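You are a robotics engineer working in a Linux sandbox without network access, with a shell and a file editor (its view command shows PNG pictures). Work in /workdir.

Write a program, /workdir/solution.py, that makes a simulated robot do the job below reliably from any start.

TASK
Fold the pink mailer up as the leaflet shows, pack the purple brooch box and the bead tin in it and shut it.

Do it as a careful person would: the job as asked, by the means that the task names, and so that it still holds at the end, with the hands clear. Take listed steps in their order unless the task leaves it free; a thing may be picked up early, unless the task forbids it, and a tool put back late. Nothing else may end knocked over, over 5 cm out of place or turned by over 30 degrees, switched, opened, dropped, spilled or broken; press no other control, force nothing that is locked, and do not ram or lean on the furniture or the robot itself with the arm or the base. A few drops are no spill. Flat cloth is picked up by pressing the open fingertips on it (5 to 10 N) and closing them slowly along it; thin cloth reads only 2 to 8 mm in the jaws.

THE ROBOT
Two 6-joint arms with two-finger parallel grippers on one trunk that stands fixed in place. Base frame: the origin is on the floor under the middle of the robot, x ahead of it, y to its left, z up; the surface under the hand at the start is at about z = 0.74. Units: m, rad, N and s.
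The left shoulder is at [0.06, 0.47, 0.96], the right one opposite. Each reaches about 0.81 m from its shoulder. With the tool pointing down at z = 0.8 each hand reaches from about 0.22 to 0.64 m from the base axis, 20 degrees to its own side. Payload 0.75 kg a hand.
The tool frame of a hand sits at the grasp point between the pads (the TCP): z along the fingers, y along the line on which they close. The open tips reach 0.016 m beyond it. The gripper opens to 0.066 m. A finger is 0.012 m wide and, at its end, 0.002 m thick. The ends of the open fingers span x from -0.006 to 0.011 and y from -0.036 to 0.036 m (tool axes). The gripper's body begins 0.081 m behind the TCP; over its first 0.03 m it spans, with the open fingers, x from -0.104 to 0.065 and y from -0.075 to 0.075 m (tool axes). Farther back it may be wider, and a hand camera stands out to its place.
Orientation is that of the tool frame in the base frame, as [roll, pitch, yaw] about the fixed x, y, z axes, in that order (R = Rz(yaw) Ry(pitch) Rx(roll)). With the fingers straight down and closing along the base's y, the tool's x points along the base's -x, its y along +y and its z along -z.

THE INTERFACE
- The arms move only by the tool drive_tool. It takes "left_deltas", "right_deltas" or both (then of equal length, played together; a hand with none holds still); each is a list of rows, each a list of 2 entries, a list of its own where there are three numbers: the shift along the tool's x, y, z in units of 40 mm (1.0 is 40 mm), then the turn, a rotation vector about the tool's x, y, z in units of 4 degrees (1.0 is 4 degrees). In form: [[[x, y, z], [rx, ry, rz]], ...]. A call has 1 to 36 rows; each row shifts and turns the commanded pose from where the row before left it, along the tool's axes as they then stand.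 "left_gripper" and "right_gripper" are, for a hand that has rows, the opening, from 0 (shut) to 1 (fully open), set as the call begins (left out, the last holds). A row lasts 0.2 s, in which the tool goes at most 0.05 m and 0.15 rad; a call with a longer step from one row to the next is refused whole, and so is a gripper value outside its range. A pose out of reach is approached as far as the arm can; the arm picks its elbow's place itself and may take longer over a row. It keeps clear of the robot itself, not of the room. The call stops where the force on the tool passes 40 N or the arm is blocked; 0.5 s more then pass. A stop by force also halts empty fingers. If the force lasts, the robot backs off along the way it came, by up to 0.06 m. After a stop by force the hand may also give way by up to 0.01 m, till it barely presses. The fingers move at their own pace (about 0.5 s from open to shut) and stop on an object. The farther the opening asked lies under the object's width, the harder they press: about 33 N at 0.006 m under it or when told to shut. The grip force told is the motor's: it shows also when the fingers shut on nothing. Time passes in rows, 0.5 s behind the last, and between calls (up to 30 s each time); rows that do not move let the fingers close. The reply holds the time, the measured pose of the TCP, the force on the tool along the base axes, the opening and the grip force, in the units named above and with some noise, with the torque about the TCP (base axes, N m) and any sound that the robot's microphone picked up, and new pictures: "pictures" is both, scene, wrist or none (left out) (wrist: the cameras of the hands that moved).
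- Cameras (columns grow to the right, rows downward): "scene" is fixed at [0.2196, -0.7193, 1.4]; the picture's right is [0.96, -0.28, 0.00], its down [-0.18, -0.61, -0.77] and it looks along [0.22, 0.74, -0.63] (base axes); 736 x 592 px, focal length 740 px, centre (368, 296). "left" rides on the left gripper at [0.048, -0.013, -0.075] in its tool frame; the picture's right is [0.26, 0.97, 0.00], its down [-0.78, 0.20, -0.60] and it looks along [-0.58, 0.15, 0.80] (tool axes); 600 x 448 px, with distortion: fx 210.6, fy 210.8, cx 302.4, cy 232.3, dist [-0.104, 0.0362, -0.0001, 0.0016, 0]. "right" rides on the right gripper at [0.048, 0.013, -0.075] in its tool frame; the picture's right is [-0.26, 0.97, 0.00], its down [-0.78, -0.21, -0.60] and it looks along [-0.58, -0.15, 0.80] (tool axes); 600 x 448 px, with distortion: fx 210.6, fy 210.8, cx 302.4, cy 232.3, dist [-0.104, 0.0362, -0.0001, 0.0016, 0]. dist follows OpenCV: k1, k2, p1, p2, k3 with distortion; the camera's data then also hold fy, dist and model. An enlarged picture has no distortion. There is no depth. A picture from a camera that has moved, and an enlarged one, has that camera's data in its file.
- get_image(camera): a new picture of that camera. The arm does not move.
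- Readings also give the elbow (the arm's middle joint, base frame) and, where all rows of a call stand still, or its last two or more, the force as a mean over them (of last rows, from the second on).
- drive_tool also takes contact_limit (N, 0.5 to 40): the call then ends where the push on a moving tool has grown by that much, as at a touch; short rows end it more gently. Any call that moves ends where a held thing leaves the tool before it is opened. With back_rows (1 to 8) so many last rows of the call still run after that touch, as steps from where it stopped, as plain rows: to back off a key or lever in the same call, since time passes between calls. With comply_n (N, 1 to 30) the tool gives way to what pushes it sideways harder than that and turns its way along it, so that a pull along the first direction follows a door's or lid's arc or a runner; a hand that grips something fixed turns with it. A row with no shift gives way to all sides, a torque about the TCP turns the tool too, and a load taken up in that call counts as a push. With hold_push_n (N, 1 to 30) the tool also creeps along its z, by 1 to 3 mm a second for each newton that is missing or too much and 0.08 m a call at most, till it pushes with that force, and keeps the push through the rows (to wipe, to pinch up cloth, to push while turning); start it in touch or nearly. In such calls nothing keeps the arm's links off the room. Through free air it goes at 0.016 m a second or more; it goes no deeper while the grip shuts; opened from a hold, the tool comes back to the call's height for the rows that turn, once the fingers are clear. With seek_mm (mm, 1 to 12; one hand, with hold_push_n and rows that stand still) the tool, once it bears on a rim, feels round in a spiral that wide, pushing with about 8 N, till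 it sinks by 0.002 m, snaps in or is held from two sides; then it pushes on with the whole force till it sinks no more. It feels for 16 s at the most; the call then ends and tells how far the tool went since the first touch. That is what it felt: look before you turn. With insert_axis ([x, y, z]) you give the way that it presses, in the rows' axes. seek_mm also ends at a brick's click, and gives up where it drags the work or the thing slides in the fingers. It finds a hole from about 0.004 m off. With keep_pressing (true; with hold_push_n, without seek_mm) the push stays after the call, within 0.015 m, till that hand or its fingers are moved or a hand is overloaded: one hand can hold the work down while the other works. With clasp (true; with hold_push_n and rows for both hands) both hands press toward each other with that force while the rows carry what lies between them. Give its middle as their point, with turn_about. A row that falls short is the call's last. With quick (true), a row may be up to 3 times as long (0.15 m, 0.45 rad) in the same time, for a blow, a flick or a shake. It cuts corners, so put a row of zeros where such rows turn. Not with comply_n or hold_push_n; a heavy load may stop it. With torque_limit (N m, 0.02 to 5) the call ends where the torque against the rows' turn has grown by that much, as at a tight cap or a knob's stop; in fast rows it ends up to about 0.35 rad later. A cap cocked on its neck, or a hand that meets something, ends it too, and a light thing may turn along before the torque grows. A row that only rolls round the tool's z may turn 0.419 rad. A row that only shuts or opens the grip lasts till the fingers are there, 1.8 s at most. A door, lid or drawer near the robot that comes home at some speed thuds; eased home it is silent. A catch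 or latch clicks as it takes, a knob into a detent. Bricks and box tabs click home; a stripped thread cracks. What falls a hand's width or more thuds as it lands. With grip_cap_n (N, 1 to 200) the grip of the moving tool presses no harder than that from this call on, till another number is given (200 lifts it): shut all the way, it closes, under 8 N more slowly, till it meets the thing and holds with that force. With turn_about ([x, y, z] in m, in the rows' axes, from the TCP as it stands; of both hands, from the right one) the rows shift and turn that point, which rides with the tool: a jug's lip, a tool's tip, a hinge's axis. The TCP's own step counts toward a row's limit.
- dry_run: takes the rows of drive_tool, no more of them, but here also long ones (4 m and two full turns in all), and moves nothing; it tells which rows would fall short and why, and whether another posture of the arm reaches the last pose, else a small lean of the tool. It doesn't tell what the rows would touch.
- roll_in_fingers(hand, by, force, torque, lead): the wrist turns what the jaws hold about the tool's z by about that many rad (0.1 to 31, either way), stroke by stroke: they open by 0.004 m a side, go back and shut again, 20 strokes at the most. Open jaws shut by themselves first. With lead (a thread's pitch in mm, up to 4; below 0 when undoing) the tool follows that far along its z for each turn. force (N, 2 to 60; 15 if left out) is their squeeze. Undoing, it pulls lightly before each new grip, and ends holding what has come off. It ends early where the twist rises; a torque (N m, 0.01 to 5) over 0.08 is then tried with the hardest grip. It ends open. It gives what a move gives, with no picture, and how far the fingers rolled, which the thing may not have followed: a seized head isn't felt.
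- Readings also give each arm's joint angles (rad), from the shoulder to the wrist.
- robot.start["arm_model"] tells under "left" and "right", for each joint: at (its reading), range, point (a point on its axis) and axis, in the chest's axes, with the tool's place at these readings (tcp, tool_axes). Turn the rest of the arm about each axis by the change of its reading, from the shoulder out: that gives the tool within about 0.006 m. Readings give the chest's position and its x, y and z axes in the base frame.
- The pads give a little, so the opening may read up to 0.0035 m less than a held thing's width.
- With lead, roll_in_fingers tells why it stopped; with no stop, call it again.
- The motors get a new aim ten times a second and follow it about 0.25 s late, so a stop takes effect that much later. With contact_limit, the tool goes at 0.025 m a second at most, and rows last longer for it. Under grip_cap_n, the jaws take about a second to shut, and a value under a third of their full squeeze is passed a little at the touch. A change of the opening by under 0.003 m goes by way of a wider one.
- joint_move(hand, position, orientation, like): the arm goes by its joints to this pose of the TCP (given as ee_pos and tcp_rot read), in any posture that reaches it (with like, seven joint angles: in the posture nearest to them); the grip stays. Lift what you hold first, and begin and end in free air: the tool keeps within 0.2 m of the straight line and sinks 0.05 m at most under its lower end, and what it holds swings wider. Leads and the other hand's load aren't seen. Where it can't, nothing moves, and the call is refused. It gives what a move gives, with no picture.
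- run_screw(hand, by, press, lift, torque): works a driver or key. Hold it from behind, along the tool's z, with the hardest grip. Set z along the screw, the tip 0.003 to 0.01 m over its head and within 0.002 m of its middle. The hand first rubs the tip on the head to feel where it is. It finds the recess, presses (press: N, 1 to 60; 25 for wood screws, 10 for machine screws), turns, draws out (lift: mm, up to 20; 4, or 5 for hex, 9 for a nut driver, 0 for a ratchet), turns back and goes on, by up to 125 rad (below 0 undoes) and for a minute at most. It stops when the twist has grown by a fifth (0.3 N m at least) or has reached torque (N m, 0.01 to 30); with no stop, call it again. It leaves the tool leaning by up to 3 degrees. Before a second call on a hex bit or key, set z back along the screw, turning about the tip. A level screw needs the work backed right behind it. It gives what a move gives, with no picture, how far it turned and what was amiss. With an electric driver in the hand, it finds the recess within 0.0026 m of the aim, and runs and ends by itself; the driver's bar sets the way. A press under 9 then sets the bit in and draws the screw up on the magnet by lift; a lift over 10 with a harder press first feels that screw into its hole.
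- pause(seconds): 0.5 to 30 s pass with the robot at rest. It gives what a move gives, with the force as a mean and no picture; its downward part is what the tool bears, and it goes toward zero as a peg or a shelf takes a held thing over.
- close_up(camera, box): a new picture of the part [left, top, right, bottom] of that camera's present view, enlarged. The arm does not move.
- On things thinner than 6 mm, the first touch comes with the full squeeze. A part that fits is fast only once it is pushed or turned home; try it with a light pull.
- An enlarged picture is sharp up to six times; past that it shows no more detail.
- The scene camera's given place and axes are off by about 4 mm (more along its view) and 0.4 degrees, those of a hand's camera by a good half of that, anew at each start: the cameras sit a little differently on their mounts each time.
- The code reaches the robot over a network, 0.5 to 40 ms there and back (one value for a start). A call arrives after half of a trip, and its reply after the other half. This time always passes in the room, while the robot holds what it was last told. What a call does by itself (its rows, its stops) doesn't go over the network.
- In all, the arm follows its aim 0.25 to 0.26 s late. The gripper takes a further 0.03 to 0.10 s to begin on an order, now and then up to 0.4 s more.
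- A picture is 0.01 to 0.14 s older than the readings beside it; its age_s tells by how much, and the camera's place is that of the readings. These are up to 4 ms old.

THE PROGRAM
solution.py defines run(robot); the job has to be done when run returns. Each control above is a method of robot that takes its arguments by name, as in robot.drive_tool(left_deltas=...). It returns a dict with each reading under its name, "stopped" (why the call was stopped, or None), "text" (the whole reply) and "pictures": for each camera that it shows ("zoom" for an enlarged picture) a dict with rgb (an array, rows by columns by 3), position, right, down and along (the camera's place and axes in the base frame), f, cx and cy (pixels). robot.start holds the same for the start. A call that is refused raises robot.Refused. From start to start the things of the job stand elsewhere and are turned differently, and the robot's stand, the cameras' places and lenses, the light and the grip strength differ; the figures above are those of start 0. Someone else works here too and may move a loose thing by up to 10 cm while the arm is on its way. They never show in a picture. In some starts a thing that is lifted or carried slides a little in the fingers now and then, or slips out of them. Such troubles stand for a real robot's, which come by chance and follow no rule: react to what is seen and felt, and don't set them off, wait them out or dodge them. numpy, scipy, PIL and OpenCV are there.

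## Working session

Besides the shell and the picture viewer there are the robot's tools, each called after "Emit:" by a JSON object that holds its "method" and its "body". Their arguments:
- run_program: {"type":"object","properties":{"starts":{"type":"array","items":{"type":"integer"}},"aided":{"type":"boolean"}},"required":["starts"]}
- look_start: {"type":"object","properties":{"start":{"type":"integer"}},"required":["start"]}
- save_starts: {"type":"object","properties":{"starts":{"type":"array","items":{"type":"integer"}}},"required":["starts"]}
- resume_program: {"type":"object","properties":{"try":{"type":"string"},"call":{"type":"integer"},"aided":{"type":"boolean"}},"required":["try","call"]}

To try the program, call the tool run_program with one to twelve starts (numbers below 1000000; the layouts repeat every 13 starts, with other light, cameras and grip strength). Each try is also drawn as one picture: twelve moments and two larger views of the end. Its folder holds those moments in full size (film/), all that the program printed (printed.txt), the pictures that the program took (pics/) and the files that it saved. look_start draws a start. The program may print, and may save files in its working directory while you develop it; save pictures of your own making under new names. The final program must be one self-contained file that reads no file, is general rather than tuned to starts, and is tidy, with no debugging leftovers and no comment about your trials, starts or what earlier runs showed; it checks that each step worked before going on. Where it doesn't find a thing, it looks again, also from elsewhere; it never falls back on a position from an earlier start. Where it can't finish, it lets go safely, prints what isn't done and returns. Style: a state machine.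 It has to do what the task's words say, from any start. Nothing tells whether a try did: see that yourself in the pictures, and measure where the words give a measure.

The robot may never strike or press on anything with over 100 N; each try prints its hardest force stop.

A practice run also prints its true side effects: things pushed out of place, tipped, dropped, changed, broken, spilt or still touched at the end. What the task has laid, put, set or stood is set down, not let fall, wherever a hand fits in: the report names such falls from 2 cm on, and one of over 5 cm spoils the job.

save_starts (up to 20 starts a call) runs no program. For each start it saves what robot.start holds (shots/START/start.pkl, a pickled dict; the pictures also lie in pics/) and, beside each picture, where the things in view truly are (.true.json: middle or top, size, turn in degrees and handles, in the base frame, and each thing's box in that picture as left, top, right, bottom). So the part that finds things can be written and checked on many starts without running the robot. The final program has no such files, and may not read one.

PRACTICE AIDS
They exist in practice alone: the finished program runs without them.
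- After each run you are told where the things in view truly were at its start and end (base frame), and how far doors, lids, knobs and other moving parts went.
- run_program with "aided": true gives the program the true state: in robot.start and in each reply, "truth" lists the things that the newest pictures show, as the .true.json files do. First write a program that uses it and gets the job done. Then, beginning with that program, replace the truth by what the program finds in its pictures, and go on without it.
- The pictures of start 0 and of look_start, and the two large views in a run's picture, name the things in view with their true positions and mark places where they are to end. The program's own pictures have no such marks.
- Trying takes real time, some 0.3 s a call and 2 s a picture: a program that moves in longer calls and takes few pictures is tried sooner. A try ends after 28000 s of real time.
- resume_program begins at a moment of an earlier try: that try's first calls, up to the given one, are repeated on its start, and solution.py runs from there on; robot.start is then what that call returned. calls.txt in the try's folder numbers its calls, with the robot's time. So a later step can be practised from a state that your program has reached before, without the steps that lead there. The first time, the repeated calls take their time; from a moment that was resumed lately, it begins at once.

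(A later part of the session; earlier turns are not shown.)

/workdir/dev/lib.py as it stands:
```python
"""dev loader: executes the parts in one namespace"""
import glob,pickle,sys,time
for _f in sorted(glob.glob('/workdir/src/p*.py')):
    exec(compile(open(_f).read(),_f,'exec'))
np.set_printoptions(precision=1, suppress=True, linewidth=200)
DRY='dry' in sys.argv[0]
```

```bash
cd /workdir && cat src/p3_sight.py
```

```text
# ---------------------------------------------------------------- pictures

TABLE_TOP = block((200, -480, TABLE), (580, 600, TABLE), 15)


def ramp(value, low, high):
    return np.clip((value - low) / (high - low), 0, 1)


def pose_told(picture):
    return place(1000 * np.array(picture["position"]), np.c_[picture["right"], picture["down"], picture["along"]])


class Camera:
    """A camera's mount, on a hand or in the room, and how far it truly sits from there."""

    def __init__(self, name, start, hand=None):
        self.name, self.hand, self.error = name, hand, np.zeros(6)
        self.mount = pose_told(start["pictures"][name])
        if hand:
            self.mount = inverse(hand.pose_read(start)) @ self.mount


class View:
    """A picture, with a vote by colour for each pixel: 1 for a thing, -1 against it, 0 where it may be hidden."""

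    def __init__(self, camera, picture):
        self.camera, hand = camera, camera.hand
        self.joints = hand and hand.invert(pose_told(picture) @ inverse(camera.mount), hand.joints)
        self.focus = np.array([picture["f"], picture.get("fy", picture["f"])])
        self.centre = np.array([picture["cx"], picture["cy"]]) - 0.5
        self.distortion = np.array(picture.get("dist", np.zeros(5)), float)
        rgb = cv2.GaussianBlur(picture["rgb"].astype(np.float32), (0, 0), 0.6)
        red, green, blue = np.log(rgb + 8).transpose(2, 0, 1)
        self.size, self.shade, self.rosiness = np.array(red.shape[::-1]), green, rgb @ np.float32([1, -2, 1])
        bright, hue, glare = rgb.max(2), red + blue - 2 * green, ramp(rgb[..., 1], 185, 230)
        table = sample((green - blue) * (bright > 90) * (hue < 0.05), self.project(TABLE_TOP[None]))
        yellow = green - blue - (np.median(table[table > 0.07]) if np.sum(table > 0.07) > 20 else 0.22)
        purple = ramp(-yellow, 0.43, 0.53) * ramp(blue - red, -0.15, -0.05) * ramp(hue, 0.3, 0.5)
        pink, bleached = (ramp(hue + more * glare, 0.1, 0.2) * ramp(bright, 65, 95) * (1 - purple) for more in (0.07, 0.15))
        wood = ramp(yellow, -0.11, -0.06) * ramp(bright, 50, 70) * (1 - pink)
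        pale = ramp(bright, 110, 140) * (1 - pink) * (1 - wood) * (1 - purple)
        purple *= ramp(bright, 35, 55)
        self.votes = {"mailer": bleached - wood - pale * (1 - glare), "brooch box": purple - wood - pink - pale,
                      "bead tin": pale - wood - pink - purple}

    def pose(self):
        carrier = self.camera.hand.pose(self.joints) if self.camera.hand else np.eye(4)
        return carrier @ self.camera.mount @ nudge(self.camera.error)

    def project(self, points):
        """Pixels of points in the base frame; what lies behind the camera comes out far off the picture."""
        local = apply(inverse(self.pose()), points)
        depth = np.maximum(local[..., 2], 0.3 * np.abs(local[..., :2]).max(-1) + 1)
        x, y = local[..., 0] / depth, local[..., 1] / depth
        k1, k2, p1, p2, k3 = self.distortion
        square = x * x + y * y
        gain = 1 + square * (k1 + square * (k2 + square * k3)) + 2 * (p1 * y + p2 * x)
        return np.stack([x * gain + p2 * square, y * gain + p1 * square], -1) * self.focus + self.centre

    def rays(self, pixels):
        """The directions of pixels in the base frame, scaled to a depth of 1."""
        flat = cv2.undistortPoints(((pixels - self.centre) / self.focus)[:, None], np.eye(3), self.distortion)[:, 0]
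        return np.c_[flat, np.ones(len(flat))] @ self.pose()[:3, :3].T

    def vote(self, thing, points):
        return sample(self.votes[thing], self.project(points))


def sample(image, pixels):
    return cv2.remap(image, pixels.astype(np.float32), None, cv2.INTER_LINEAR)


# ---------------------------------------------------------------- fitting the mailer to pictures

def stencil(outline):
    """A mask of a panel with a pixel to the millimetre, and the place of its first pixel."""
    corner = np.floor(np.min(outline, 0)) - 2
    mask = np.zeros(np.int32(np.max(outline, 0) - corner + 3)[::-1], np.uint8)
    return cv2.fillPoly(mask, [np.int32(16 * (outline - corner))], 1, shift=4) > 0, corner


def rim(outline, spacing=6):
    """Points along a panel's edges, each with the edge's direction, anticlockwise."""
    outline = np.array(outline, np.float32)
    outline = outline if cv2.contourArea(outline, True) > 0 else outline[::-1]
    points = []
    for start, end in zip(outline, np.roll(outline, -1, 0)):
        count = int(np.linalg.norm(end - start) / spacing)
        points += [np.r_[start + (end - start) * (k + 0.5) / count, 0, unit(end - start), 0] for k in range(count)]
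    return np.array(points)


STENCILS = {name: stencil(outline) for name, (_, _, _, outline) in PANELS.items()}
RIMS = {name: rim(outline) for name, (_, _, _, outline) in PANELS.items()}


def cast(eye, rays, name, pose):
    """The depth at which each ray meets a panel's near face, infinite where it misses."""
    mask, corner = STENCILS[name]
    eye, (along_u, along_v, along_z) = apply(inverse(pose), eye), np.float32(pose[:3, :3].T) @ rays
    depth = np.float32(CARD * (eye[2] > 0) - eye[2]) / (along_z + np.float32(1e-7))
    column = np.clip(depth * along_u + np.float32(eye[0] - corner[0] + 0.5), 0, mask.shape[1] - 1).astype(np.int32)
    line = np.clip(depth * along_v + np.float32(eye[1] - corner[1] + 0.5), 0, mask.shape[0] - 1).astype(np.int32)
    return np.where(mask[line, column] & (depth > 0), depth, np.float32(np.inf))


def standing(frame, angles):
    return {name: frame @ pose for name, pose in folded(angles).items()}


class Outline:
    """The mailer's edges against what lies behind it, found in one view within `reach` pixels of where expected."""

    def __init__(self, view, poses, reach):
        eye = view.pose()[:3, 3]
        self.view = view
        self.points = {name: RIMS[name][:, :3] + Z * CARD * (apply(inverse(pose), eye)[2] > 0)
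                       for name, pose in poses.items()}
        points = self.placed(poses)
        ways = np.vstack([RIMS[name][:, 3:] @ pose[:3, :3].T for name, pose in poses.items()])
        outward = np.vstack([np.cross(RIMS[name][:, 3:], Z) @ pose[:3, :3].T for name, pose in poses.items()])
        pixels = view.project(points)
        normals = (view.project(points + ways) - pixels)[:, ::-1] * (1, -1)
        spread = np.sum(normals * (view.project(points + outward) - pixels), 1) / (np.sum(normals ** 2, 1) + 1e-9)
        normals *= (np.sign(spread) / (np.linalg.norm(normals, axis=1) + 1e-9))[:, None]

        def covered(offset):
            rays = np.float32(view.rays(np.clip(pixels + offset * normals, 0, view.size)).T)
            return np.any([cast(eye, rays, name, pose) < np.inf for name, pose in poses.items()], 0)

        free = ~covered(1.5) & ~covered(5) & covered(-3) & np.all((pixels > 4) & (pixels < view.size - 5), 1)
        steps = np.arange(-reach - 4, reach + 4.1, 0.5)
        lines = pixels[:, None] + steps[:, None] * normals[:, None]
        votes, each = sample(view.votes["mailer"], lines), np.arange(len(pixels))
        slope = -gaussian_filter1d(sample(view.rosiness, lines), 1.5, axis=1, order=1)
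        best = 8 + np.argmax((slope * (np.roll(votes, 6, 1) > 0.3))[:, 8:-8], 1)
        before, peak, after = (slope[each, best + k] for k in (-1, 0, 1))
        offset = steps[best] + 0.25 * np.clip((before - after) / np.minimum(before - 2 * peak + after, -1e-9), -2, 2)
        self.found = free & (votes[each, best - 6] > 0.3) & (votes[each, best + 8] < -0.3)
        self.expected = np.sum(free & (np.abs(votes[:, [4, -5]]).min(1) > 0.3))
        self.edges, self.normals = (pixels + offset[:, None] * normals)[self.found], normals[self.found]

    def placed(self, poses):
        return np.vstack([apply(pose, self.points[name]) for name, pose in poses.items()])

    def misses(self, poses):
        return np.sum((self.view.project(self.placed(poses)[self.found]) - self.edges) * self.normals, 1)


def fit_outlines(views, model, spreads, reaches):
    """Fits changes, each expected within its spread, so that the panels that model(changes) gives lie on the
    edges seen. Gives the changes and, by view, how many edge points agree and how many should."""
    changes, prior = np.zeros(len(spreads)), np.diag(np.power(spreads, -2.0))

    def misses(changes):
        poses = model(changes)
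        return np.concatenate([outline.misses(poses) for outline in outlines])

    for reach in reaches:
        poses = model(changes)
        outlines = [Outline(view, poses, reach) for view in views]
        now, step = misses(changes), 0 * changes
        slopes = np.transpose([(misses(changes + small) - now) / 0.05 for small in 0.05 * np.eye(len(changes))])
        for scale in np.geomspace(reach, max(0.7, reach / 6), 8):
            weighted = slopes.T / (4 * scale ** 2 + 4 * (now + slopes @ step) ** 2)
            step = -np.linalg.solve(weighted @ slopes + prior, weighted @ now + prior @ changes)
        changes = changes + step
    poses = model(changes)
    return changes, np.array([(np.sum(np.abs(outline.misses(poses)) < 2), outline.expected) for outline in outlines]).T


def moved(frame, change):
    return frame @ place((change[0], change[1], 0), turn(Z, change[2]))


def search_place(views, frame, angles, distance, swing, step=10):
    """The place near `frame` at which most of the mailer's panels would be seen pink."""
    points = np.vstack([apply(pose, FILLING[name]) for name, pose in folded(angles).items()])[::9]
    shifts = block((-distance, -distance, 0), (distance, distance, 0), step)
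    best, most = frame, -np.inf
    for yaw in block([-swing], [swing], step / 2.5)[:, 0]:
        trials = apply(frame, shifts[:, None] + points @ turn(Z, yaw).T)
        scores = sum(view.vote("mailer", trials).sum(1) for view in views)
        if scores.max() > most:
            best, most = moved(frame, (*shifts[scores.argmax(), :2], yaw)), scores.max()
    return best


def calibrate(cameras, views, frame):
    """Fits the arms' joint offsets, the cameras' mounts and the blank's place to views of the flat blank."""
    hands = [camera.hand for camera in cameras if camera.hand]

    def model(changes):
        for camera, error in zip(cameras, changes[3:21].reshape(3, 6)):
            camera.error = error
        for hand, errors in zip(hands, changes[21:].reshape(2, 9)):
            hand.offsets, hand.shift = np.radians(errors[:6]), errors[6:]
        return standing(moved(frame, changes), {})

    spreads = [[20, 20, 5]] + [[2.5] * 3 + [0.25] * 3 if camera.hand else [4, 4, 6, 0.4, 0.4, 0.4] for camera in cameras]
    spreads += [[0.6, 0.6, 1, 3, 3, 3, 6, 6, 2]] * 2
    changes, (agreeing, expected) = fit_outlines(views, model, np.concatenate(spreads), (30, 22, 15, 10, 6, 4, 3))
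    return moved(frame, changes), agreeing / (expected + 5)


class Judge:
    """Scores shapes of the mailer: they should cover the pink pixels, and each panel should be of one shade."""

    def __init__(self, views, frame):
        self.bundles, self.depths = [], {}
        for view in views:
            eye = view.pose()[:3, 3]
            middle = apply(frame, (0, 40, 70)) - eye
            pixels = block((1, 1), view.size - 2, max(3.5, 3.5 * view.focus[0] / np.linalg.norm(middle)))
            rays = view.rays(pixels)
            votes, shades = (np.nan_to_num(image[tuple(np.int32(pixels + 0.5).T[::-1])])
                             for image in (view.votes["mailer"], view.shade))
            near = np.linalg.norm(np.cross(rays, middle), axis=1) < 270 * np.linalg.norm(rays, axis=1)
            keep = near & (np.abs(votes) > 0.3)
            self.bundles.append((eye, np.float32(rays[keep].T.copy()), votes[keep], shades[keep]))

    def layers(self, name, pose):
        if name not in self.depths or not np.array_equal(self.depths[name][0], pose):
            self.depths[name] = pose, [cast(eye, rays, name, pose) for eye, rays, _, _ in self.bundles]
        return self.depths[name][1]

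    def score(self, poses):
        total = 0
        for depths, (_, _, votes, shades) in zip(zip(*[self.layers(*item) for item in poses.items()]), self.bundles):
            depths = np.array(depths)
            covered = depths.min(0) < np.inf
            pink = covered & (votes > 0)
            labels, shades = depths[:, pink].argmin(0), shades[pink]
            means = np.bincount(labels, shades) / (np.bincount(labels) + 1e-9)
            total += votes[covered].sum() - np.minimum(((shades - means[labels]) / 0.45) ** 2, 0.8).sum()
        return total


def flap(side, outer, roll):
    """The angles of a side flap's three creases, `roll` being the sum of the upper two."""
    top = np.interp(roll, (0, 80, 180), (0, 45, 82))
    return {("outer", side): outer, ("top", side): top, ("inner", side): roll - top}


def shapes(part):
    """The angles that are tried for a crease, or for all of a side flap."""
    if part[0] == "outer":
        return [flap(part[1], outer, roll) for outer in range(0, 91, 15) for roll in range(0, 181, 20)]
    low, high = {"back": (0, 105), "front": (0, 110), "lid": (-25, 95)}.get(part, (-20, 110))
    return [{part: angle} for angle in range(low, high + 1, 5 if part in ("back", "lid") else 10)]


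def fit_mailer(views, frame, angles, parts):
    """Improves a guess at the mailer's place and shape, of which `parts` may be far off.
    Gives place, angles and the share of the edges that agree."""
    judge = Judge(views, frame)

    def model(changes):
        return standing(moved(frame, changes), {name: angles[name] + by for name, by in zip(CREASES, changes[3:])})

    for reaches in (16, 10), (6, 3, 3):
        for part in parts:
            trials = [angles] + [{**angles, **shape} for shape in shapes(part)]
            scores = [judge.score(standing(frame, trial)) for trial in trials]
            angles = trials[np.argmax(scores)] if max(scores) > scores[0] + 20 else angles
        spreads = [8, 8, 3] + [8 if name in parts or ("outer", name[1]) in parts else 2 for name in CREASES]
        changes, (agreeing, expected) = fit_outlines(views, model, spreads, reaches)
        frame, angles = moved(frame, changes), {name: angles[name] + by for name, by in zip(CREASES, changes[3:])}
    return frame, angles, agreeing.sum() / (expected.sum() + 10)


# ---------------------------------------------------------------- finding the things to pack

THINGS = {"brooch box": (54, 75, (2, 18)), "bead tin": (46, 62, (17,))}    # width, length, heights of its colour


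def search_thing(views, thing, low, high, step, level=0):
    """The pose, with its length along y, at which a thing's top fits the votes best, and how well, up to 1."""
    width, length, heights = THINGS[thing]
    x, y = np.meshgrid(*[np.arange(a - 50, b + 50, step) for a, b in zip(low, high)], indexing="ij")
    votes = np.array([np.min([view.vote(thing, np.dstack([x, y, 0 * x + TABLE + level + z])) for z in heights], 0)
                      for view in views])
    votes = np.float32(votes.sum(0) / np.maximum(1, np.abs(votes).sum(0)))
    margin = int(50 / step)
    patch, best, most = step * np.dstack(np.mgrid[-margin:margin + 1, -margin:margin + 1]), None, -np.inf
    for yaw in np.arange(0, 180, 2 * step):
        beyond = np.max(np.abs(patch @ turn(Z, yaw)[:2, :2]) - (width / 2, length / 2), 2)
        bands = [np.float32(ramp(way * beyond, 0, step) * (np.abs(beyond) < 9)) for way in (-1, 1)]
        inside, around = [cv2.matchTemplate(votes, band / band.sum(), cv2.TM_CCORR) for band in bands]
        scores = (inside - around) / 4 + np.minimum(inside, -around) / 2
        if scores.max() > most:
            index, most = tuple(np.add(np.unravel_index(scores.argmax(), scores.shape), margin)), scores.max()
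            best = place((x[index], y[index], TABLE + level), turn(Z, yaw))
    return best, most
```

```bash
cd /workdir && cat src/p5_looks.py src/p7_machine.py dev/dev.py usedev.sh build.py; ls dev
```

```text
# ---------------------------------------------------------------- looking

SURVEY = [((125, -40, 190), (0.35, -0.35, 1), V), ((150, 40, 110), leaning(1, 45), V),
          ((150, 100, 90), leaning(1, 40, -12), U), ((150, 130, 110), leaning(1, 25, 20), U),
          ((120, 140, 120), leaning(1, 20, 30), -V), ((150, 20, 100), leaning(1, 48, -12), -V),
          ((130, 20, 130), leaning(1, 12, -50), -V), ((160, 0, 120), leaning(1, 20, -40), U),
          ((270, -20, 190), (0.2, -0.2, 1), V + U)]    # fingertips, way to the wrist, way to the camera


class Watcher(Folder):
    """Keeps track of the mailer and of the things to pack."""

    def __init__(self, robot):
        super().__init__(robot)
        self.cameras = {side: Camera(NAME[side], robot.start, hand) for side, hand in self.arms.hands.items()}
        self.scene = Camera("scene", robot.start)
        self.views = [View(camera, robot.start["pictures"][camera.name]) for camera in (self.scene, *self.cameras.values())]
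        self.whole_scene = self.views[0]

    def view(self, camera):
        return View(camera, self.arms.robot.get_image(camera=camera.name)["pictures"][camera.name])

    def close_view(self):
        """The part of the scene that the mailer can fill, enlarged."""
        room = np.vstack([block((-250, -140, 0), (250, 310, 0), 500), block((-150, -20, 300), (150, 160, 300), 500)])
        pixels = np.clip(self.whole_scene.project(apply(self.arms.frame, room)), 0, self.whole_scene.size)
        box = np.r_[pixels.min(0), pixels.max(0)].astype(int).tolist()
        if min(box[2] - box[0], box[3] - box[1]) < 60:
            return self.view(self.scene)
        return View(self.scene, self.arms.robot.close_up(camera="scene", box=box)["pictures"]["zoom"])

    def square(self):
        """A frame near the mailer's in which both hands reach well, given in the mailer's."""
        x, y, yaw = coordinates(self.arms.frame)
        return inverse(self.arms.frame) @ on_table(np.clip(x, 290, 440), np.clip(y / 2, -50, 50), np.clip(yaw, -98, -82))

    def survey(self):
        """Finds the flat blank, views it from many sides and calibrates arms and cameras on it."""
        self.arms.align()
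        for side, hand in self.arms.hands.items():
            hand.offsets, hand.shift, self.cameras[side].error = np.zeros(6), np.zeros(3), np.zeros(6)
        self.arms.frame = search_place(self.views, on_table(340, 50, -90), {}, 220, 60, 20)
        x, y, _ = coordinates(self.arms.frame)
        frame, views = inverse(self.arms.frame) @ on_table(np.clip(x, 290, 340), np.clip(y / 3, -35, 35), -90), []
        for tip, back, camera in SURVEY:
            poses = {side: frame @ at(np.multiply(tip, flip), tool(np.multiply(back, flip), camera * flip))
                     for side in SIDES for flip in [(side, 1, 1)]}
            self.travel(poses, grip={side: OPEN for side in SIDES}, stay=2)
            views += [self.view(camera) for camera in self.cameras.values()]
        self.views = [self.view(self.scene)] + views[-4:]
        views.append(self.close_view())
        frame = search_place(views[::3], self.arms.frame, {}, 30, 10, 8)
        self.arms.frame, shares = calibrate([self.scene, *self.cameras.values()], views, frame)
        self.note(f'survey {np.round(shares, 2).tolist()}', False)
        if np.sort(shares)[2] < 0.55:
            raise Trouble("the views of the blank do not agree")

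    def aside(self, outward=125, height=220):
        """Takes the hands out of the way, to where their cameras see the mailer."""
        axes = {side: tool((side * 0.35, -0.45, 1), V + side * (outward / 125 - 1) * U) for side in SIDES}
        poses = {side: self.square() @ at((side * outward, -75, height), axes[side]) for side in SIDES}
        self.travel(poses, grip={side: OPEN for side in SIDES}, stay=1)

    def locked(self, side):
        return self.angles["outer", side] > 80 and self.angles["top", side] + self.angles["inner", side] > 160

    def look(self):
        """Measures the mailer's place and all its creases; where they aren't found, again from elsewhere."""
        loose = [side for side in SIDES if not self.locked(side)]
        parts = ["back", "front"] * (len(loose) == 2) + ["lid", "tuck"]
        parts += [(name, side) for name in ("outer", "wing") for side in SIDES]
        parts += [(name, side) for name in ("back ear", "front ear") for side in loose]
        for outward, height in (125, 220), (200, 250), (150, 290):
            self.aside(outward, height)
            self.views = [self.close_view()] + [self.view(camera) for camera in self.cameras.values()]
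            fits = []
            for distance, swing, step in (0, 0, 8), (40, 12, 8), (140, 40, 14):
                frame = search_place(self.views, self.arms.frame, self.angles, distance, swing, step)
                fits.append(fit_mailer(self.views, frame, self.angles, parts))
                if fits[-1][2] > 0.82:
                    break
            frame, angles, share = max(fits, key=lambda fit: fit[2])
            self.fitted(frame, angles, [fit[2] for fit in fits])
            if share > 0.4:
                self.arms.frame, self.angles = frame, angles
            if share > 0.7:
                return
        raise Trouble("the mailer is not to be seen as it should be")

    def find(self, thing):
        """A thing's pose on the table or in the mailer, from the last views or else from new ones."""
        for outward in None, 280, 380, 200:
            if outward:
                self.aside(outward, 250)
                self.views = [self.view(camera) for camera in (self.scene, *self.cameras.values())]
            pose, score = search_thing(self.views, thing, (190, -520), (600, 640), 3)
            if score > 0.42:
                return pose
        raise Trouble(f"the {thing} is not to be seen")
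# ---------------------------------------------------------------- the state machine

class State(Enum):
    SURVEY = "find the blank"
    LOOK = "see how the mailer stands"
    CLEAR = "move the things clear of the blank"
    SLIDE = "slide the mailer into reach"
    BACK_WALL = "raise the back wall"
    FRONT_WALL = "raise the front wall"
    EARS = "fold the ears in"
    SIDE_WALL = "roll the side walls over the ears"
    CARRY = "set the mailer straight"
    WINGS = "bend the lid's wings"
    WING = "crease the lid's wings"
    TUCK = "bend the tuck flap"
    PACK = "pack the brooch box and the bead tin"
    SHUT = "shut the lid"
    DONE = "done"


class Machine(Job):
    """Each state does one step; then the mailer is looked at, and what is seen decides the next state."""

    TRIES = 5

    def __init__(self, robot):
        super().__init__(robot)
        self.tries = Counter()
        self.seen = set()

    def misplaced(self, x, *leeway):
        return np.any(np.abs(np.subtract(coordinates(self.arms.frame), (x, 0, -90))) > leeway)

    def in_the_way(self, thing):
        if thing not in self.seen:
            self.find(thing)
            self.seen.add(thing)
        pose, score = search_thing(self.views, thing, (190, -520), (600, 640), 3)
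        x, y, _ = coordinates(pose)
        return score > 0.42 and (abs(y) < 335 or x < 290 or cKDTree(self.card()).query(pose[:3, 3])[0] < 70)

    def packed(self, thing):
        middle = self.arms.frame[:2, 3]
        pose, score = search_thing(self.views, thing, middle - 70, middle + 70, 2, CARD)
        inside = np.all(np.abs(apply(inverse(self.arms.frame), pose[:3, 3])[:2]) < (70, 40))
        self.note(f'packed {thing} {apply(inverse(self.arms.frame), pose[:3, 3]).round()} {score:.2f}', False)
        return thing in self.set_in and inside and score > 0.3

    def next_state(self):
        """The first step that is still to be done, with what it is to be done to."""
        angles, loose = self.angles, [side for side in SIDES if not self.locked(side)]
        if loose:
            for thing in THINGS:
                if self.in_the_way(thing):
                    return State.CLEAR, thing
        if len(loose) == 2:
            if angles["back"] < 72:
                return (State.SLIDE, 305) if self.misplaced(306, 11, 25, 6) else (State.BACK_WALL,)
            if angles["front"] < 70:
                return (State.SLIDE, 425) if self.misplaced(420, 20, 25, 6) else (State.FRONT_WALL,)
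        if loose and self.misplaced(420, 45, 50, 16):
            if len(loose) == 1:
                return State.CARRY, 420
            if max(angles["outer", side] for side in SIDES) < 15:
                return State.SLIDE, 425
        for side in loose:
            if min(angles["back ear", side], angles["front ear", side]) < EAR_IN and angles["outer", side] < 30:
                return State.EARS, side
        for side in loose:
            return State.SIDE_WALL, side
        if angles["lid"] > 84 and len(self.set_in) == len(THINGS):
            return State.DONE,
        if self.misplaced(380, 25, 30, 9):
            return State.CARRY, 380
        if min(angles["wing", side] for side in SIDES) < 30:
            return State.WINGS,
        for side in SIDES:
            if angles["wing", side] < 80:
                return State.WING, side
        if angles["tuck"] < 38:
            return State.TUCK,
        for thing in THINGS:
            if not self.packed(thing):
                return State.PACK, thing
        return State.SHUT,

    def release(self):
        """Sets down what is carried, lets go of the card and draws both hands back."""
        arms = self.arms
        if self.load and arms.width(self.load) > 30:
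            self.set_down(self.load, place((8 - self.tip(self.load)[2]) * Z) @ arms.wanted(self.load))
        self.load = None
        for side in sorted(SIDES, key=lambda side: arms.hands[side].push[2], reverse=True):
            opening = min(OPEN, arms.width(side) + 25) if arms.width(side) > 1 else 0
            for back in 0, 45, 45:
                try:
                    arms.move({side: arms.wanted(side) @ place(-back * Z)}, grip={side: opening}, push={side: NO_PUSH}, stay=1)
                except Trouble as trouble:
                    print(f"While drawing back: {trouble}.")
        arms.align()

    def act(self, state, *what):
        """Carries out one state and gives the next."""
        if state is State.LOOK:
            self.look()
            return self.next_state()
        {State.SURVEY: self.survey, State.CLEAR: self.park, State.SLIDE: self.slide_to,
         State.BACK_WALL: self.raise_back, State.FRONT_WALL: self.crease_front, State.EARS: self.fold_ears,
         State.SIDE_WALL: self.fold_side, State.CARRY: self.carry_to, State.WINGS: self.bend_wings,
         State.WING: self.crease_wing, State.TUCK: self.bend_tuck, State.PACK: self.pack,
         State.SHUT: self.shut_lid}[state](*what)
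        return State.LOOK,

    def run(self, step=(State.SURVEY,)):
        while step[0] is not State.DONE:
            self.entered(step)
            state = step[0]
            self.tries[step] += 1
            if self.tries[step] > self.TRIES:
                raise Trouble(f"I could not {state.value}")
            try:
                step = self.act(*step)
                self.tries[State.LOOK,] = 0
            except Trouble as trouble:
                print(f"Trying to {state.value}: {trouble}.")
                self.release()
                step = step if state is State.SURVEY else (State.LOOK,)


def run(robot):
    machine = Machine(robot)
    try:
        machine.run()
        print("The mailer is folded, packed and shut.")
    except Trouble as trouble:
        machine.release()
        print(f"The job is not finished: {trouble}.")
from lib import *
import os,traceback,copy
def short(n): return ''.join(w[0] for w in n.split()[2:])
KEY={'bw':'back','fw':'front','l':'lid','tf':'tuck'}
for s,c in((-1,'l'),(1,'r')):
    for k,n in(('lw','wing'),('be','back ear'),('fe','front ear'),('ow','outer'),('wt','top'),('iw','inner')): KEY[c+k]=(n,s)
RK={v:k for k,v in KEY.items()}
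def out(o):
    with open('out.txt','a') as g: g.write(o.replace('. ',' ').replace('.]',']').replace('   ',' ').replace('  ',' ').replace('[ ','[')+'\n')
import builtins
_print=builtins.print
def _both(*a,**k): _print(*a,**k); out('!! '+' '.join(map(str,a))[:200])
class Count:
    def __init__(s,robot,n): s.r=robot; s.n=n; s.start=robot.start; s.Refused=getattr(robot,'Refused',Exception); s.T={}; s.clock=robot.start.get('clock',0); s.shots=[]
    def __getattr__(s,k):
        def f(**kw):
            s.n+=1; r=getattr(s.r,k)(**kw)
            if 'clock' in r:
                s.clock=r['clock']; s.T={}; s.shots=[]
                with open('log.txt','a') as g: g.write(f"{s.n} {r['clock']:.0f}s "+' | '.join(f"{h[0]} p{(np.array(r[h+'_ee_pos'])*1000-(0,0,740)).round().astype(int)} F{np.array(r[h+'_contact_force']).round().astype(int)} q{np.degrees(np.array(r[h+'_joint angles'])[JOINTS]).round().astype(int)} w{r[h+'_width']*1000:.1f}" for h in('left','right')).replace('  ',' ').replace('  ',' ')+'\n')
            if r.get('pictures'):
                s.T.update({t['name']:t for t in r.get('truth',[])})
                for c,p in r['pictures'].items(): s.shots.append((kw.get('camera',c),{**p,'rgb':cv2.imencode('.webp',p['rgb'],[cv2.IMWRITE_WEBP_QUALITY,101])[1]}))
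            if r.get('stopped'): out(f'[{s.n}] STOPPED '+r['stopped'][:90])
            for l in r['text'].split('\n'):
                if k in('drive_tool','pause') and not any(w in l for w in('stopped in','clock','_ee_pos','tcp_rot','force','torque:','width','joint','elbow','chest','truth','stops so far')) and l.strip(): out(f'   [{s.n}]>> '+l[:160])
            return r
        return f
_play=Arms.play
def play(s,tracks,**kw):
    _play(s,tracks,**kw); f=sys._getframe(1); names=[]
    while f and len(names)<4: names.append(f.f_code.co_name); f=f.f_back
    with open('joints.pkl','ab') as g:
        for side in tracks:
            h=s.hands[side]; pickle.dump(dict(n=s.robot.n,side=side,names=names,want=h.joints,aim=h.invert(h.aim,h.joints),read=h.joints_read(s.reading),drift=h.drift,push=h.push,track=np.array(tracks[side]),stay=kw.get('stay',0),w=s.width(side)),g)
Arms.play=play
def true_angles(T,frame):
    A={short(n):t['now'] for n,t in T.items() if 'now' in t}
    v=frame[:3,1]; ax={short(k):np.array(t['axis']) for k,t in T.items() if 'axis' in t}
    def via(keys,sg):
        for k in keys:
            if k in ax:
                a=ax[k]*(-1 if k[0]=='r' else 1)*sg
                return np.degrees(np.arctan2(a[2],a@v*sg))
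    for k,keys,sg in(('bw',('lbe','rbe'),1),('fw',('lfe','rfe'),-1)):
        if k not in A and via(keys,sg) is not None: A[k]=via(keys,sg)
    if 'l' not in A and 'bw' in A and via(('llw','rlw'),1) is not None: A['l']=wrap(via(('llw','rlw'),1)-A['bw'])
    return A
def tpose(t): return on_table(t['centre'][0]*1000,t['centre'][1]*1000,t['yaw'])
class Dev(Machine):
    cams=('scene','left'); D=np.eye(4); stop=None; notes=True
    def head(s,tag): return f'[{s.arms.robot.n} {s.arms.robot.clock:.0f}s] {tag}'
    def note(s,tag,what=None):
        rb=s.arms.robot; o=s.head(tag); n0=rb.n
        if what is None and s.notes:
            ims=[]
            for c in s.cams:
                im=rb.get_image(camera=c)['pictures'][c]['rgb'][...,::-1].copy(); cv2.putText(im,f'{rb.n} {tag}',(5,22),0,0.7,(0,255,255),2); ims.append(cv2.resize(im,(600,448)))
            cv2.imwrite(f's{n0:03d}.jpg',np.hstack(ims))
            m=rb.T.get('pink mailer')
            if m: o+=f" dM{np.round(coordinates(inverse(s.arms.frame)@s.D@tpose(m)))}"+(f" tilt{m['tilt']}" if m.get('tilt') else '')
            o+=''.join(f' {k}={v:.0f}' for k,v in sorted(true_angles(rb.T,s.arms.frame).items()) if abs(v-s.base.get(KEY[k],0))>3)
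        if what is None:
            for side in SIDES:
                p=s.tip(side); w=apply(s.arms.wanted(side),TIP)
                if p[2]<150 or np.linalg.norm(p-w)>3: o+=f' |{NAME[side][0]} {p.round(0)} e{(p-w).round(1)} w{s.arms.width(side):.0f}'
        elif tag.startswith('survey'):
            m=rb.T.get('pink mailer')
            if m: s.D=s.arms.frame@inverse(tpose(m)); o=s.head('survey')+f" minshare {min(eval(tag[7:]))} D{np.subtract(coordinates(s.arms.frame),coordinates(tpose(m)))}"
            o+=' '.join(f' {np.degrees(h.offsets)}{h.shift}' for h in s.arms.hands.values())
        elif tag.startswith('hover'):
            t=rb.T.get('purple brooch box' if 'brooch' in tag else 'bead tin'); o+=f' {np.round(coordinates(what))}'
            if t: x,y,a=np.subtract(coordinates(inverse(s.D)@what),coordinates(tpose(t))); o+=f' err{np.array([x,y,wrap(a+90,180)])}'
            pickle.dump(dict(shots=rb.shots,T=rb.T,cams=(s.scene,*s.cameras.values()),D=s.D),open(f'hover{rb.n:03d}.pkl','wb'))
        out('  '+o)
    def fitted(s,frame,angles,shares):
        rb=s.arms.robot; A=true_angles(rb.T,frame); m=rb.T.get('pink mailer')
        pickle.dump(dict(shots=rb.shots,T=rb.T,A=A,cams=(s.scene,*s.cameras.values()),D=s.D,frame=s.arms.frame,angles=s.angles,fit=(frame,angles)),open(f'look{rb.n:03d}.pkl','wb'))
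        o=s.head('look')+f' {np.round(coordinates(frame))} q'+'/'.join(f'{100*q:.0f}' for q in shares)
        if m: o+=f" err{np.array(coordinates(inverse(frame)@s.D@tpose(m)))}"+(f" tilt{m['tilt']}" if m.get('tilt') else '')
        for n,v in angles.items():
            k=RK[n]; wrong=k in A and abs(A[k]-v)>5
            if wrong or abs(v-s.base.get(n,0))>4: o+=f' {k}={v:.0f}'+(f'({A[k]:.0f}!)' if wrong else '')
        s.base=dict(angles); out('  '+o)
    def entered(s,step):
        a=s.arms; rb=a.robot
        if step[0] is State.LOOK and s.left is not None:
            s.left-=1
        if step[0] is not State.LOOK:
            keep=a.reading,s.views; s.n=rb.n; a.robot=a.reading=None; w=s.whole_scene=copy.copy(s.whole_scene); w.votes=w.shade=w.rosiness=None; s.views=[]
            pickle.dump(({k:v for k,v in s.__dict__.items() if k not in('stop','left')},step),open(f'st{s.n:03d}.pkl','wb')); a.robot=rb; a.reading,s.views=keep
            out(s.head(' '.join([step[0].name,*map(str,step[1:])])))
            if s.stop and s.stop(step) or s.left is not None and s.left<=0: raise KeyboardInterrupt
def go(robot,path=None,stop=None,steps=None,cls=Dev,first=None):
    builtins.print=_both
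    if path:
        j=cls.__new__(cls); j.__dict__,step=pickle.load(open(path,'rb')); j.arms.robot=Count(robot,j.n); j.arms.reading=robot.start; step=first or step
    else: j=cls(Count(robot,0)); step=(State.SURVEY,); j.base={}
    j.stop=stop; j.left=steps
    try: j.run(step); out(j.head('DONE'))
    except KeyboardInterrupt: out('halted')
    except Trouble as t: print('GIVE UP',t); j.release()
    except Exception: out(traceback.format_exc())
#!/bin/bash
# usage: usedev.sh 'args to go'
cat > /workdir/solution.py <<F
import sys
sys.path.insert(0,'/workdir/dev')
from dev import *
def run(robot):
    $2
    go(robot,$1)
F
import glob,re,sys
parts=[open(f).read().strip('\n') for f in sorted(glob.glob('/workdir/src/p*.py'))]
s='\n\n\n'.join(parts)+'\n'
s=re.sub(r'^ *self\.(note|fitted|entered)\(.*\n','',s,flags=re.M)
open(sys.argv[1] if len(sys.argv)>1 else '/workdir/solution.py','w').write(s)
compile(s,'solution','exec'); print(s.count('\n'),'lines; longest',max(map(len,s.split('\n'))))
__pycache__
a1.py
a2.py
a3.py
a4.py
a5.py
a6.py
a7.py
a8.py
arm.py
b1.py
b10.py
b11.py
b2.py
b3.py
b4.py
b5.py
b6.py
b7.py
b8.pkl
b8.py
b9.py
blank.py
c1.py
c10.py
c2.py
c3.py
c4.py
c5.py
c6.py
c7.py
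c8.py
c9.py
cal11.pkl
cal11b.pkl
cal3.pkl
d1.py
d2.py
d3.py
d4.py
d5.py
d6.py
d7.py
d8.py
d9.py
dev.py
dev_old.py
dry.py
fake.py
k1.py
kin.py
lib.py
lk.py
reach.py
refit.py
st.py
view.py
```

```bash
cd /workdir && cp -r src src_0440 && ls runs | tail -12; cat runs/061_start0/out.txt | cut -c1-260 | head -60; echo; cat runs/061_start7/out.txt | cut -c1-260
```

```text
058_start4
058_start6
058_start9
059_start0
059_start11
059_start4
060_start0
060_start7
061_start0
061_start10
061_start4
061_start7
[0 0s] SURVEY
 [33 51s] survey minshare 0.88 D[-2.5 1.2 0.3] [-0.5 0 -0.5 2.3 2.1 3.6][3.2 4.7 -1.9] [-0.5 0 -0.2 2.9 -2.6 -1.3][-9.5 -1.3 -0.7]
 [37 57s] look [330 59 -123] q92 err[0 0.4 0 ]
[37 57s] CLEAR brooch box
 [39 67s] hover brooch box 0.85 [283 369 132] err[2.2 1 -1.3]
 [50 85s] look [330 59 -123] q93 err[0.1 0.4 0 ]
[50 85s] CLEAR bead tin
 [52 94s] hover bead tin 0.91 [314 -265 52] err[-1.2 -0.1 -0.3]
 [63 111s] look [330 59 -123] q94 err[0.2 0.6 0 ]
[63 111s] SLIDE 305
 [73 142s] slid dM[-6 7 -1] liw=0 |l [-189 -19 1] e[-1.2 -2.9 -0.9] w0 |r [134 97 2] e[-1.1 0.7 0 ] w0
 [81 153s] look [311 5 -91] q97 err[-0.4 0.5 0 ]
[81 153s] BACK_WALL
 [93 181s] pry slipped at 40.0 dM[-0 0 0] liw=0 |l [-76 186 31] e[18.3 -12.5 -3.9] w66 |r [61 199 4] e[1.1 1 -0.1] w0
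 [113 210s] gripped dM[1 3 -2] liw=0 llw=34 |l [-105 205 17] e[-3.6 7 4.9] w2 |r [63 200 30] e[3.4 2 0.5] w0
 [123 224s] free dM[9 -3 -1] bw=99 liw=0 llw=6 |l [-107 38 134] e[-2.6 5.1 0.3] w2 |r [-9 -38 12] e[1.3 -2.1 -0.3] w0
 [127 229s] over dM[14 -5 -2] bw=139 lbe=-4 liw=0 llw=-10 |l [-104 -35 95] e[0.4 -0.3 -0.1] w3 |r [211 -52 102] e[1.3 -0.6 0.3] w0
 [131 234s] top dM[14 -5 -2] bw=143 lbe=-13 liw=0 llw=-11 rbe=-13 |l [-104 -43 85] e[0.4 1.8 4 ] w3 |r [34 25 25] e[3.7 9.3 3.4] w0
 [140 243s] top dM[17 -12 -4] bw=149 l=-9 lbe=-32 liw=-0 llw=-12 rbe=-32 |l [-102 -49 82] e[1.7 -3.6 1.1] w2 |r [37 15 21] e[7.2 -0.6 -0.5] w0
 [153 267s] look [297 -8 -93] q87 err[0.1 0.4 0.2] bw=85 llw=6 lbe=-13 rbe=-14
[153 267s] SLIDE 425
 [163 298s] slid dM[3 -15 -4] bw=81 liw=0 lwt=-0 |l [-193 16 2] e[2.5 2.1 0.1] w0 |r [196 19 2] e[2.2 2.4 -0.5] w0
 [171 308s] look [409 -4 -94] q94 err[-0.4 1 0.2] bw=80
[171 308s] FRONT_WALL
 [183 335s] pry slipped at 40.0 dM[-0 2 -1] |l [26 -54 37] e[-10.3 21.2 -1.4] w66 |r [89 15 5] e[3.1 0.7 -0.1] w0
 [193 345s] pry slipped at 40.0 dM[-1 3 -2] |l [26 -54 36] e[-9.8 21 -1.7] w66 |r [89 14 5] e[3 -0.3 -0.1] w0
 [203 354s] pry slipped at 40.0 dM[-2 6 -4] |l [25 -54 34] e[-10.8 21.2 -4.1] w66 |r [89 12 5] e[2.7 -1.8 -0 ] w0
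!! Trying to raise the front wall: the edge of a flap slips from the fingertip.
 [219 374s] look [415 -3 -97] q93 err[-0.7 1.1 -0.4]
[219 374s] SLIDE 425
 [229 403s] slid dM[-2 -0 -1] liw=0 lwt=-0 |l [-197 -5 2] e[-2.1 -3.4 -0.3] w0 |r [195 6 2] e[-0.1 1.9 -0.1] w0
 [237 413s] look [423 1 -90] q95 err[-0.4 1.7 -0.3]
[237 413s] FRONT_WALL
 [248 438s] pry slipped at 20.0 dM[-1 4 -1] riw=0 |l [24 -60 19] e[-12 25.2 -1 ] w66 |r [87 15 5] e[1.1 1 -0 ] w0
 [257 446s] pry slipped at 20.0 dM[-2 6 -2] riw=0 |l [24 -60 19] e[-11.8 25.8 -1 ] w66 |r [86 15 5] e[0.4 1.1 0.1] w0
 [266 455s] pry slipped at 20.0 dM[-3 8 -3] riw=0 |l [24 -58 20] e[-12.4 27.6 -0.5] w66 |r [86 15 5] e[0.1 0.9 0.1] w0
!! Trying to raise the front wall: the edge of a flap slips from the fingertip.
 [282 475s] look [430 5 -94] q95 err[-0.4 1.8 0.2]
[282 475s] FRONT_WALL
 [294 500s] pry slipped at 40.0 dM[-1 4 -1] |l [25 -54 38] e[-10.8 20.6 -0.4] w66 |r [86 13 5] e[-0.1 -0.5 -0.2] w0
 [303 509s] pry slipped at 20.0 dM[-2 6 -2] |l [25 -62 19] e[-10.5 23.4 -0.4] w66 |r [85 14 5] e[-0.5 -0.4 -0.1] w0
 [312 518s] pry slipped at 20.0 dM[-3 7 -3] |l [24 -60 19] e[-12.2 25.4 -0.8] w66 |r [85 13 5] e[-0.7 -0.6 -0.1] w0
!! Trying to raise the front wall: the edge of a flap slips from the fingertip.
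 [328 537s] look [436 6 -97] q90 err[-1 0.5 0.2]
[328 537s] SLIDE 425
 [337 565s] slid dM[-3 7 -1] lwt=-0 |l [-196 -8 2] e[-2.2 -3.4 -0.5] w0 |r [196 2 2] e[0.2 0.9 0.2] w0
 [345 575s] look [430 1 -91] q95 err[-0.5 0.8 0.3]
[345 575s] FRONT_WALL
 [357 601s] pry slipped at 40.0 dM[-2 3 -1] riw=0 |l [24 -52 38] e[-12.1 23.1 -0.1] w66 |r [87 14 5] e[0.6 -0.1 -0 ] w0
 [366 610s] pry slipped at 20.0 dM[-3 5 -2] riw=0 |l [23 -58 20] e[-13.2 27.8 0.2] w66 |r [86 14 5] e[-0 0.1 0.1] w0
 [375 618s] pry slipped at 20.0 dM[-4 7 -3] riw=0 |l [23 -58 21] e[-13.3 27.2 0.9] w66 |r [86 14 5] e[-0.3 0 0.2] w0
!! Trying to raise the front wall: the edge of a flap slips from the fingertip.
 [391 638s] look [435 4 -94] q95 err[-0.8 1.5 -0 ]
[391 638s] FRONT_WALL
 [402 662s] pry slipped at 20.0 dM[-2 3 -0] riw=0 |l [24 -61 20] e[-12.3 24.4 -0.1] w66 |r [85 14 5] e[-0.7 0 0.1] w0
 [411 671s] pry slipped at 20.0 dM[-2 4 -1] riw=0 |l [23 -60 20] e[-13.1 25 0.1] w66 |r [85 13 5] e[-0.7 -0.6 0.2] w0
 [420 680s] pry slipped at 20.0 dM[-3 6 -3] riw=0 |l [23 -60 21] e[-12.7 25.4 0.4] w66 |r [85 13 5] e[-1.3 -0.6 0.1] w0
!! Trying to raise the front wall: the edge of a flap slips from the fingertip.
 [436 699s] look [441 6 -97] q93 err[-1.2 1.5 -0.1]
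[436 699s] SLIDE 425

[0 0s] SURVEY
 [33 52s] survey minshare 0.82 D[-0.2 0.3 0.2] [-0.2 -0.1 0.4 0 1.1 -5.5][2.1 -0.5 0.3] [-0.4 0 -0.2 2.3 -1.7 2.7][-5.6 -3.8 -0.4]
 [37 57s] look [296 25 -61] q96 err[0.3 0.1 0.1]
[37 57s] CLEAR bead tin
 [40 69s] hover bead tin 0.85 [532 -257 14] err[0.3 0.9 -0.2]
 [51 88s] look [296 24 -61] q97 err[0.2 0.2 0.1]
[51 88s] SLIDE 305
 [61 118s] slid dM[3 8 1] |l [-126 102 2] e[-0.1 3.2 -0.6] w0 |r [201 -11 3] e[3.1 0.1 -0.1] w0
 [69 129s] look [313 -3 -89] q96 err[-0.4 0.2 0.1]
[69 129s] BACK_WALL
 [81 158s] pry slipped at 40.0 dM[-0 0 0] llw=4 |l [-76 183 30] e[18.4 -15.1 -6.1] w66 |r [61 199 5] e[0.9 1 -0.6] w0
 [101 186s] gripped dM[2 2 -1] llw=34 |l [-105 204 17] e[-3.6 5.5 5.1] w2 |r [62 202 32] e[1.6 3.8 2.3] w0
 [111 200s] free dM[7 -2 -2] bw=96 l=2 llw=7 |l [-108 40 139] e[-3.1 6.9 4.7] w2 |r [-10 -38 11] e[0 -1.7 -1.1] w0
 [115 205s] over dM[18 -2 -4] bw=139 lbe=-4 llw=-10 rbe=-4 |l [-102 -38 94] e[2.2 -4 -0.9] w4 |r [210 -52 102] e[-0.3 -0.6 0.1] w0
 [119 211s] top dM[17 -3 -5] bw=144 lbe=-16 llw=-10 rbe=-16 |l [-103 -46 86] e[0.8 -0.7 4.7] w3 |r [33 25 26] e[2.5 9.6 4.3] w0
 [128 219s] top dM[18 -11 -7] bw=152 l=-10 lbe=-41 llw=-11 rbe=-41 |l [-102 -50 83] e[1.6 -5.1 1.6] w3 |r [36 14 21] e[5.8 -2.2 -0.5] w0
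 [141 243s] look [290 -8 -100] q83 err[-0.5 0.2 -0.4] bw=88 llw=7 lbe=-18 rbe=109(-18!) rfe=-3
[141 243s] SLIDE 425
 [151 276s] slid dM[-10 -73 -20] bw=81 rbe=-18 |l [-196 13 3] e[-0 0.8 -0.3] w0 |r [192 58 0] e[-0.6 -2.4 -3.3] w0
 [159 287s] look [352 10 -110] q11/88 err[-0.1 -0.1 -0.1] bw=81 rbe=108(-18!)
[159 287s] SLIDE 425
 [169 320s] slid dM[-5 -33 -10] rbe=-18 |l [-200 6 3] e[-6.2 5.7 0 ] w0 |r [199 17 0] e[2.6 0.1 -3 ] w0
 [177 331s] look [368 9 -114] q13/49/89 err[0.1 0.2 0.1] bw=89 lfe=-9(1!) rbe=-17
[177 331s] SLIDE 425
 [187 366s] slid dM[-5 -35 -12] bw=85 lfe=1 |l [-198 -6 3] e[-4 -3 -0.1] w0 |r [203 20 1] e[6.9 3.3 -2.8] w0
 [195 377s] look [390 4 -101] q96 err[-0.2 -0.3 0.5] bw=84 lfe=-7(1!)
[195 377s] SLIDE 425
 [205 406s] slid dM[0 -15 -4] lfe=1 |l [-195 -7 3] e[-1 -7.1 0.1] w0 |r [197 10 3] e[1.2 1.6 -0.2] w0
 [213 417s] look [409 -1 -94] q97 err[-0.6 -0.3 -0.1]
[213 417s] FRONT_WALL
 [224 442s] pry slipped at 20.0 dM[-1 2 -0] lfe=1 |l [23 -60 23] e[-13 25.1 0.2] w66 |r [87 13 6] e[1 -1 0.2] w0
 [233 450s] pry slipped at 20.0 dM[-2 2 -1] lfe=1 |l [24 -62 23] e[-11.6 23.8 -0.3] w66 |r [87 12 6] e[0.8 -1.5 0.3] w0
 [242 459s] pry slipped at 20.0 dM[-2 3 -1] lfe=1 |l [23 -59 22] e[-13.4 26.4 -0.6] w66 |r [87 13 6] e[0.9 -1.5 0.3] w0
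!! Trying to raise the front wall: the edge of a flap slips from the fingertip.
 [258 478s] look [411 0 -95] q96 err[-0.5 0.3 0.5]
[258 478s] FRONT_WALL
 [269 503s] pry slipped at 20.0 dM[-2 1 0] |l [29 -71 21] e[-7.4 14.5 -2.2] w66 |r [87 14 5] e[0.6 -0.1 0 ] w0
 [278 511s] pry slipped at 20.0 dM[-3 3 -1] |l [22 -61 23] e[-13.9 24.6 0.2] w66 |r [86 15 5] e[0.1 0.5 0 ] w0
 [288 521s] pry slipped at 40.0 dM[-3 6 -3] |l [24 -60 32] e[-11.8 15.2 -8.6] w66 |r [86 14 5] e[0.1 -0.2 0.1] w0
!! Trying to raise the front wall: the edge of a flap slips from the fingertip.
 [304 541s] look [417 2 -98] q98 err[-0.3 0.5 -0.3]
[304 541s] SLIDE 425
 [314 570s] slid dM[-2 -0 -1] liw=0 |l [-197 -5 3] e[-1.9 -3.3 -0 ] w0 |r [195 6 3] e[0.1 1.8 -0.3] w0
 [322 580s] look [424 1 -91] q98 err[-0.6 0.6 -0.1] liw=-6(0!)
[322 580s] FRONT_WALL
 [339 614s] under dM[-2 4 -1] fw=12 lwt=-0 |l [37 -89 22] e[1 -5.8 -1.4] w66 |r [86 13 5] e[0 -1.2 -0.2] w0
 [342 617s] 60 dM[-2 5 -2] fw=55 |l [38 -65 59] e[1.8 -6.8 -4.4] w66 |r [86 13 6] e[-0.2 -0.9 -0.1] w0
 [345 620s] 110 dM[-2 5 -2] fw=118 |l [34 -11 64] e[-1.5 4.7 2.6] w66 |r [86 13 6] e[-0.1 -0.9 0 ] w0
 [348 622s] top dM[-1 7 -2] fw=150 lfe=-36 rfe=-36 |l [36 6 42] e[-0.4 -4.1 6.1] w66 |r [87 15 5] e[1.3 0.5 -0.6] w0
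 [357 630s] top dM[-1 7 -2] fw=158 lfe=-69 rfe=-69 |l [35 9 36] e[-1.4 -0.9 -0.3] w66 |r [87 14 5] e[1.1 0.4 -0.4] w0
 [368 647s] look [430 1 -93] q99 err[-0.3 0.5 0.2] fw=98 lfe=-1(-38!) rfe=-2(-38!)
[368 647s] EARS -1
 [376 675s] top dM[-0 0 0] fw=93 lbe=144 lfe=-38 liw=0 rfe=-38 |l [-65 32 14] e[-0.3 -1.1 -0.6] w0 |r [21 -23 4] e[0.7 -2.9 -0.2] w0
 [384 694s] top dM[-0 0 0] fw=93 lbe=84 lfe=-38 liw=0 rfe=-38 |l [-65 -31 14] e[-1.2 -1.7 -0.7] w0 |r [21 -22 3] e[0.8 -2.5 -0.3] w0
 [395 712s] look [428 -2 -93] q100 err[-0 0 0.2] fw=100(93!) lbe=85 lfe=80(-38!) lwt=-3 liw=-3 rfe=-2(-38!)
[395 712s] EARS 1
 [403 741s] top dM[-0 0 0] fw=93 lfe=-38 rbe=143 rfe=-38 |l [-22 -22 3] e[-1.7 -2 -0.8] w0 |r [64 32 15] e[-0.5 -1.7 -0.2] w0
 [411 759s] top dM[-0 0 0] fw=92 lfe=-38 rbe=83 rfe=-38 |l [-22 -22 3] e[-1.9 -2.2 -0.8] w0 |r [65 -29 15] e[0.7 -0.8 0.1] w0
 [422 778s] look [426 1 -93] q76/76/76 err[-0.6 0.2 0.2] fw=101(92!) lfe=80(-38!) rbe=81 rfe=80(-38!)
[422 778s] SIDE_WALL -1
 [434 810s] pry slipped at 55.0 dM[-1 0 0] fw=92 lfe=-38 rfe=-38 |l [-157 -13 51] e[9.2 -8.6 -3.3] w66 |r [25 -19 3] e[1 -1.2 -0.2] w0
 [444 820s] pry slipped at 55.0 dM[0 -1 0] fw=92 lfe=-38 rfe=-38 |l [-157 -12 52] e[8.9 -8.3 -2.6] w66 |r [25 -19 3] e[1.1 -1.3 -0.2] w0
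 [454 830s] pry slipped at 55.0 dM[0 -1 0] fw=92 lfe=-38 rfe=-38 |l [-157 -13 49] e[8.9 -8.7 -4.9] w66 |r [25 -19 4] e[0.8 -1 -0.1] w0
!! Trying to roll the side walls over the ears: the edge of a flap slips from the fingertip.
 [470 849s] look [425 1 -93] q78/78/91 err[0.1 -0.5 0.2] fw=85(92!) lfe=79(-38!) rfe=-1(-38!)
[470 849s] EARS 1
 [479 884s] top dM[-1 -1 0] fw=91 lfe=-38 rfe=-38 |l [-21 -21 3] e[-1.3 -0.6 -0.4] w0 |r [65 -32 14] e[0.3 0.2 -1.1] w0
 [490 903s] look [423 4 -93] q73/73/73 err[-0.6 -0.1 0.1] lfe=79(-38!) rfe=79(-38!)
[490 903s] SIDE_WALL -1
 [502 935s] pry slipped at 55.0 dM[-1 -0 0] fw=91 lfe=-38 rfe=-38 |l [-156 -10 51] e[9.9 -6.1 -3.5] w66 |r [26 -18 4] e[1.5 -0.5 -0.2] w0
 [520 966s] raised dM[-1 -0 0] fw=83 liw=7 low=46 lwt=16 rfe=-38 |l [-182 -4 149] e[0.3 0.4 -0.5] w66 |r [26 -19 4] e[1.6 -0.5 -0.3] w0
[530] STOPPED stopped in row 1 (left hand): the held thing left the tool; the commanded pose is now the 
[532] STOPPED stopped in row 1 (left hand): the held thing left the tool; the commanded pose is now the 
[533] STOPPED stopped in row 2 (left hand): the held thing left the tool; the commanded pose is now the 
[535] STOPPED stopped in row 3 (left hand): the held thing left the tool; the commanded pose is now the 
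 [545 995s] seated 71.7 dM[1 1 0] bw=86 lbe=90 lfe=-60 liw=103 low=89 lwt=71 rfe=-38 |l [-100 -20 63] e[-8.3 -7.9 -7.6] w0 |r [27 -18 3] e[2.7 0 -0.3] w0
 [555 1008s] look [423 3 -93] q87 err[-0.1 -0.1 0.1] lbe=89(84!) lfe=89(-38!) low=51 lwt=55 liw=57 rfe=79(-38!)
[555 1008s] SIDE_WALL -1
 [579 1053s] seated 73.3 dM[-0 1 0] bw=88 lbe=92 lfe=-38 liw=62 low=47 rfe=-38 |l [-99 -20 66] e[-6.9 -7.6 -6.8] w0 |r [31 -22 4] e[6.9 -4.1 -8.1] w0
 [589 1066s] look [424 3 -93] q86 err[-0.1 0.3 0.3] lfe=89(-38!) rfe=78(-38!)
[589 1066s] SIDE_WALL -1
[604] STOPPED stopped in row 5 (left hand): the force on the tool passed its limit at 40 N (the readings
!! Trying to roll the side walls over the ears: stopped in row 5 (left hand): the force on the tool passed its limit at 40 N (the readings are from after the stop); the commanded pose is now the measured
 [617 1118s] look [423 2 -93] q90 err[-0.3 0.3 0.3] lfe=89(-38!) rfe=78(-38!)
[617 1118s] SIDE_WALL -1
[632] STOPPED stopped in row 4 (left hand): the force on the tool passed its limit at 40 N (the readings
!! Trying to roll the side walls over the ears: stopped in row 4 (left hand): the force on the tool passed its limit at 40 N (the readings are from after the stop); the commanded pose is now the measured
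 [645 1170s] look [424 2 -93] q89 err[-0.3 -0.3 0.5] lfe=89(-38!) rfe=77(-38!)
[645 1170s] SIDE_WALL -1
!! GIVE UP I could not roll the side walls over the ears
```

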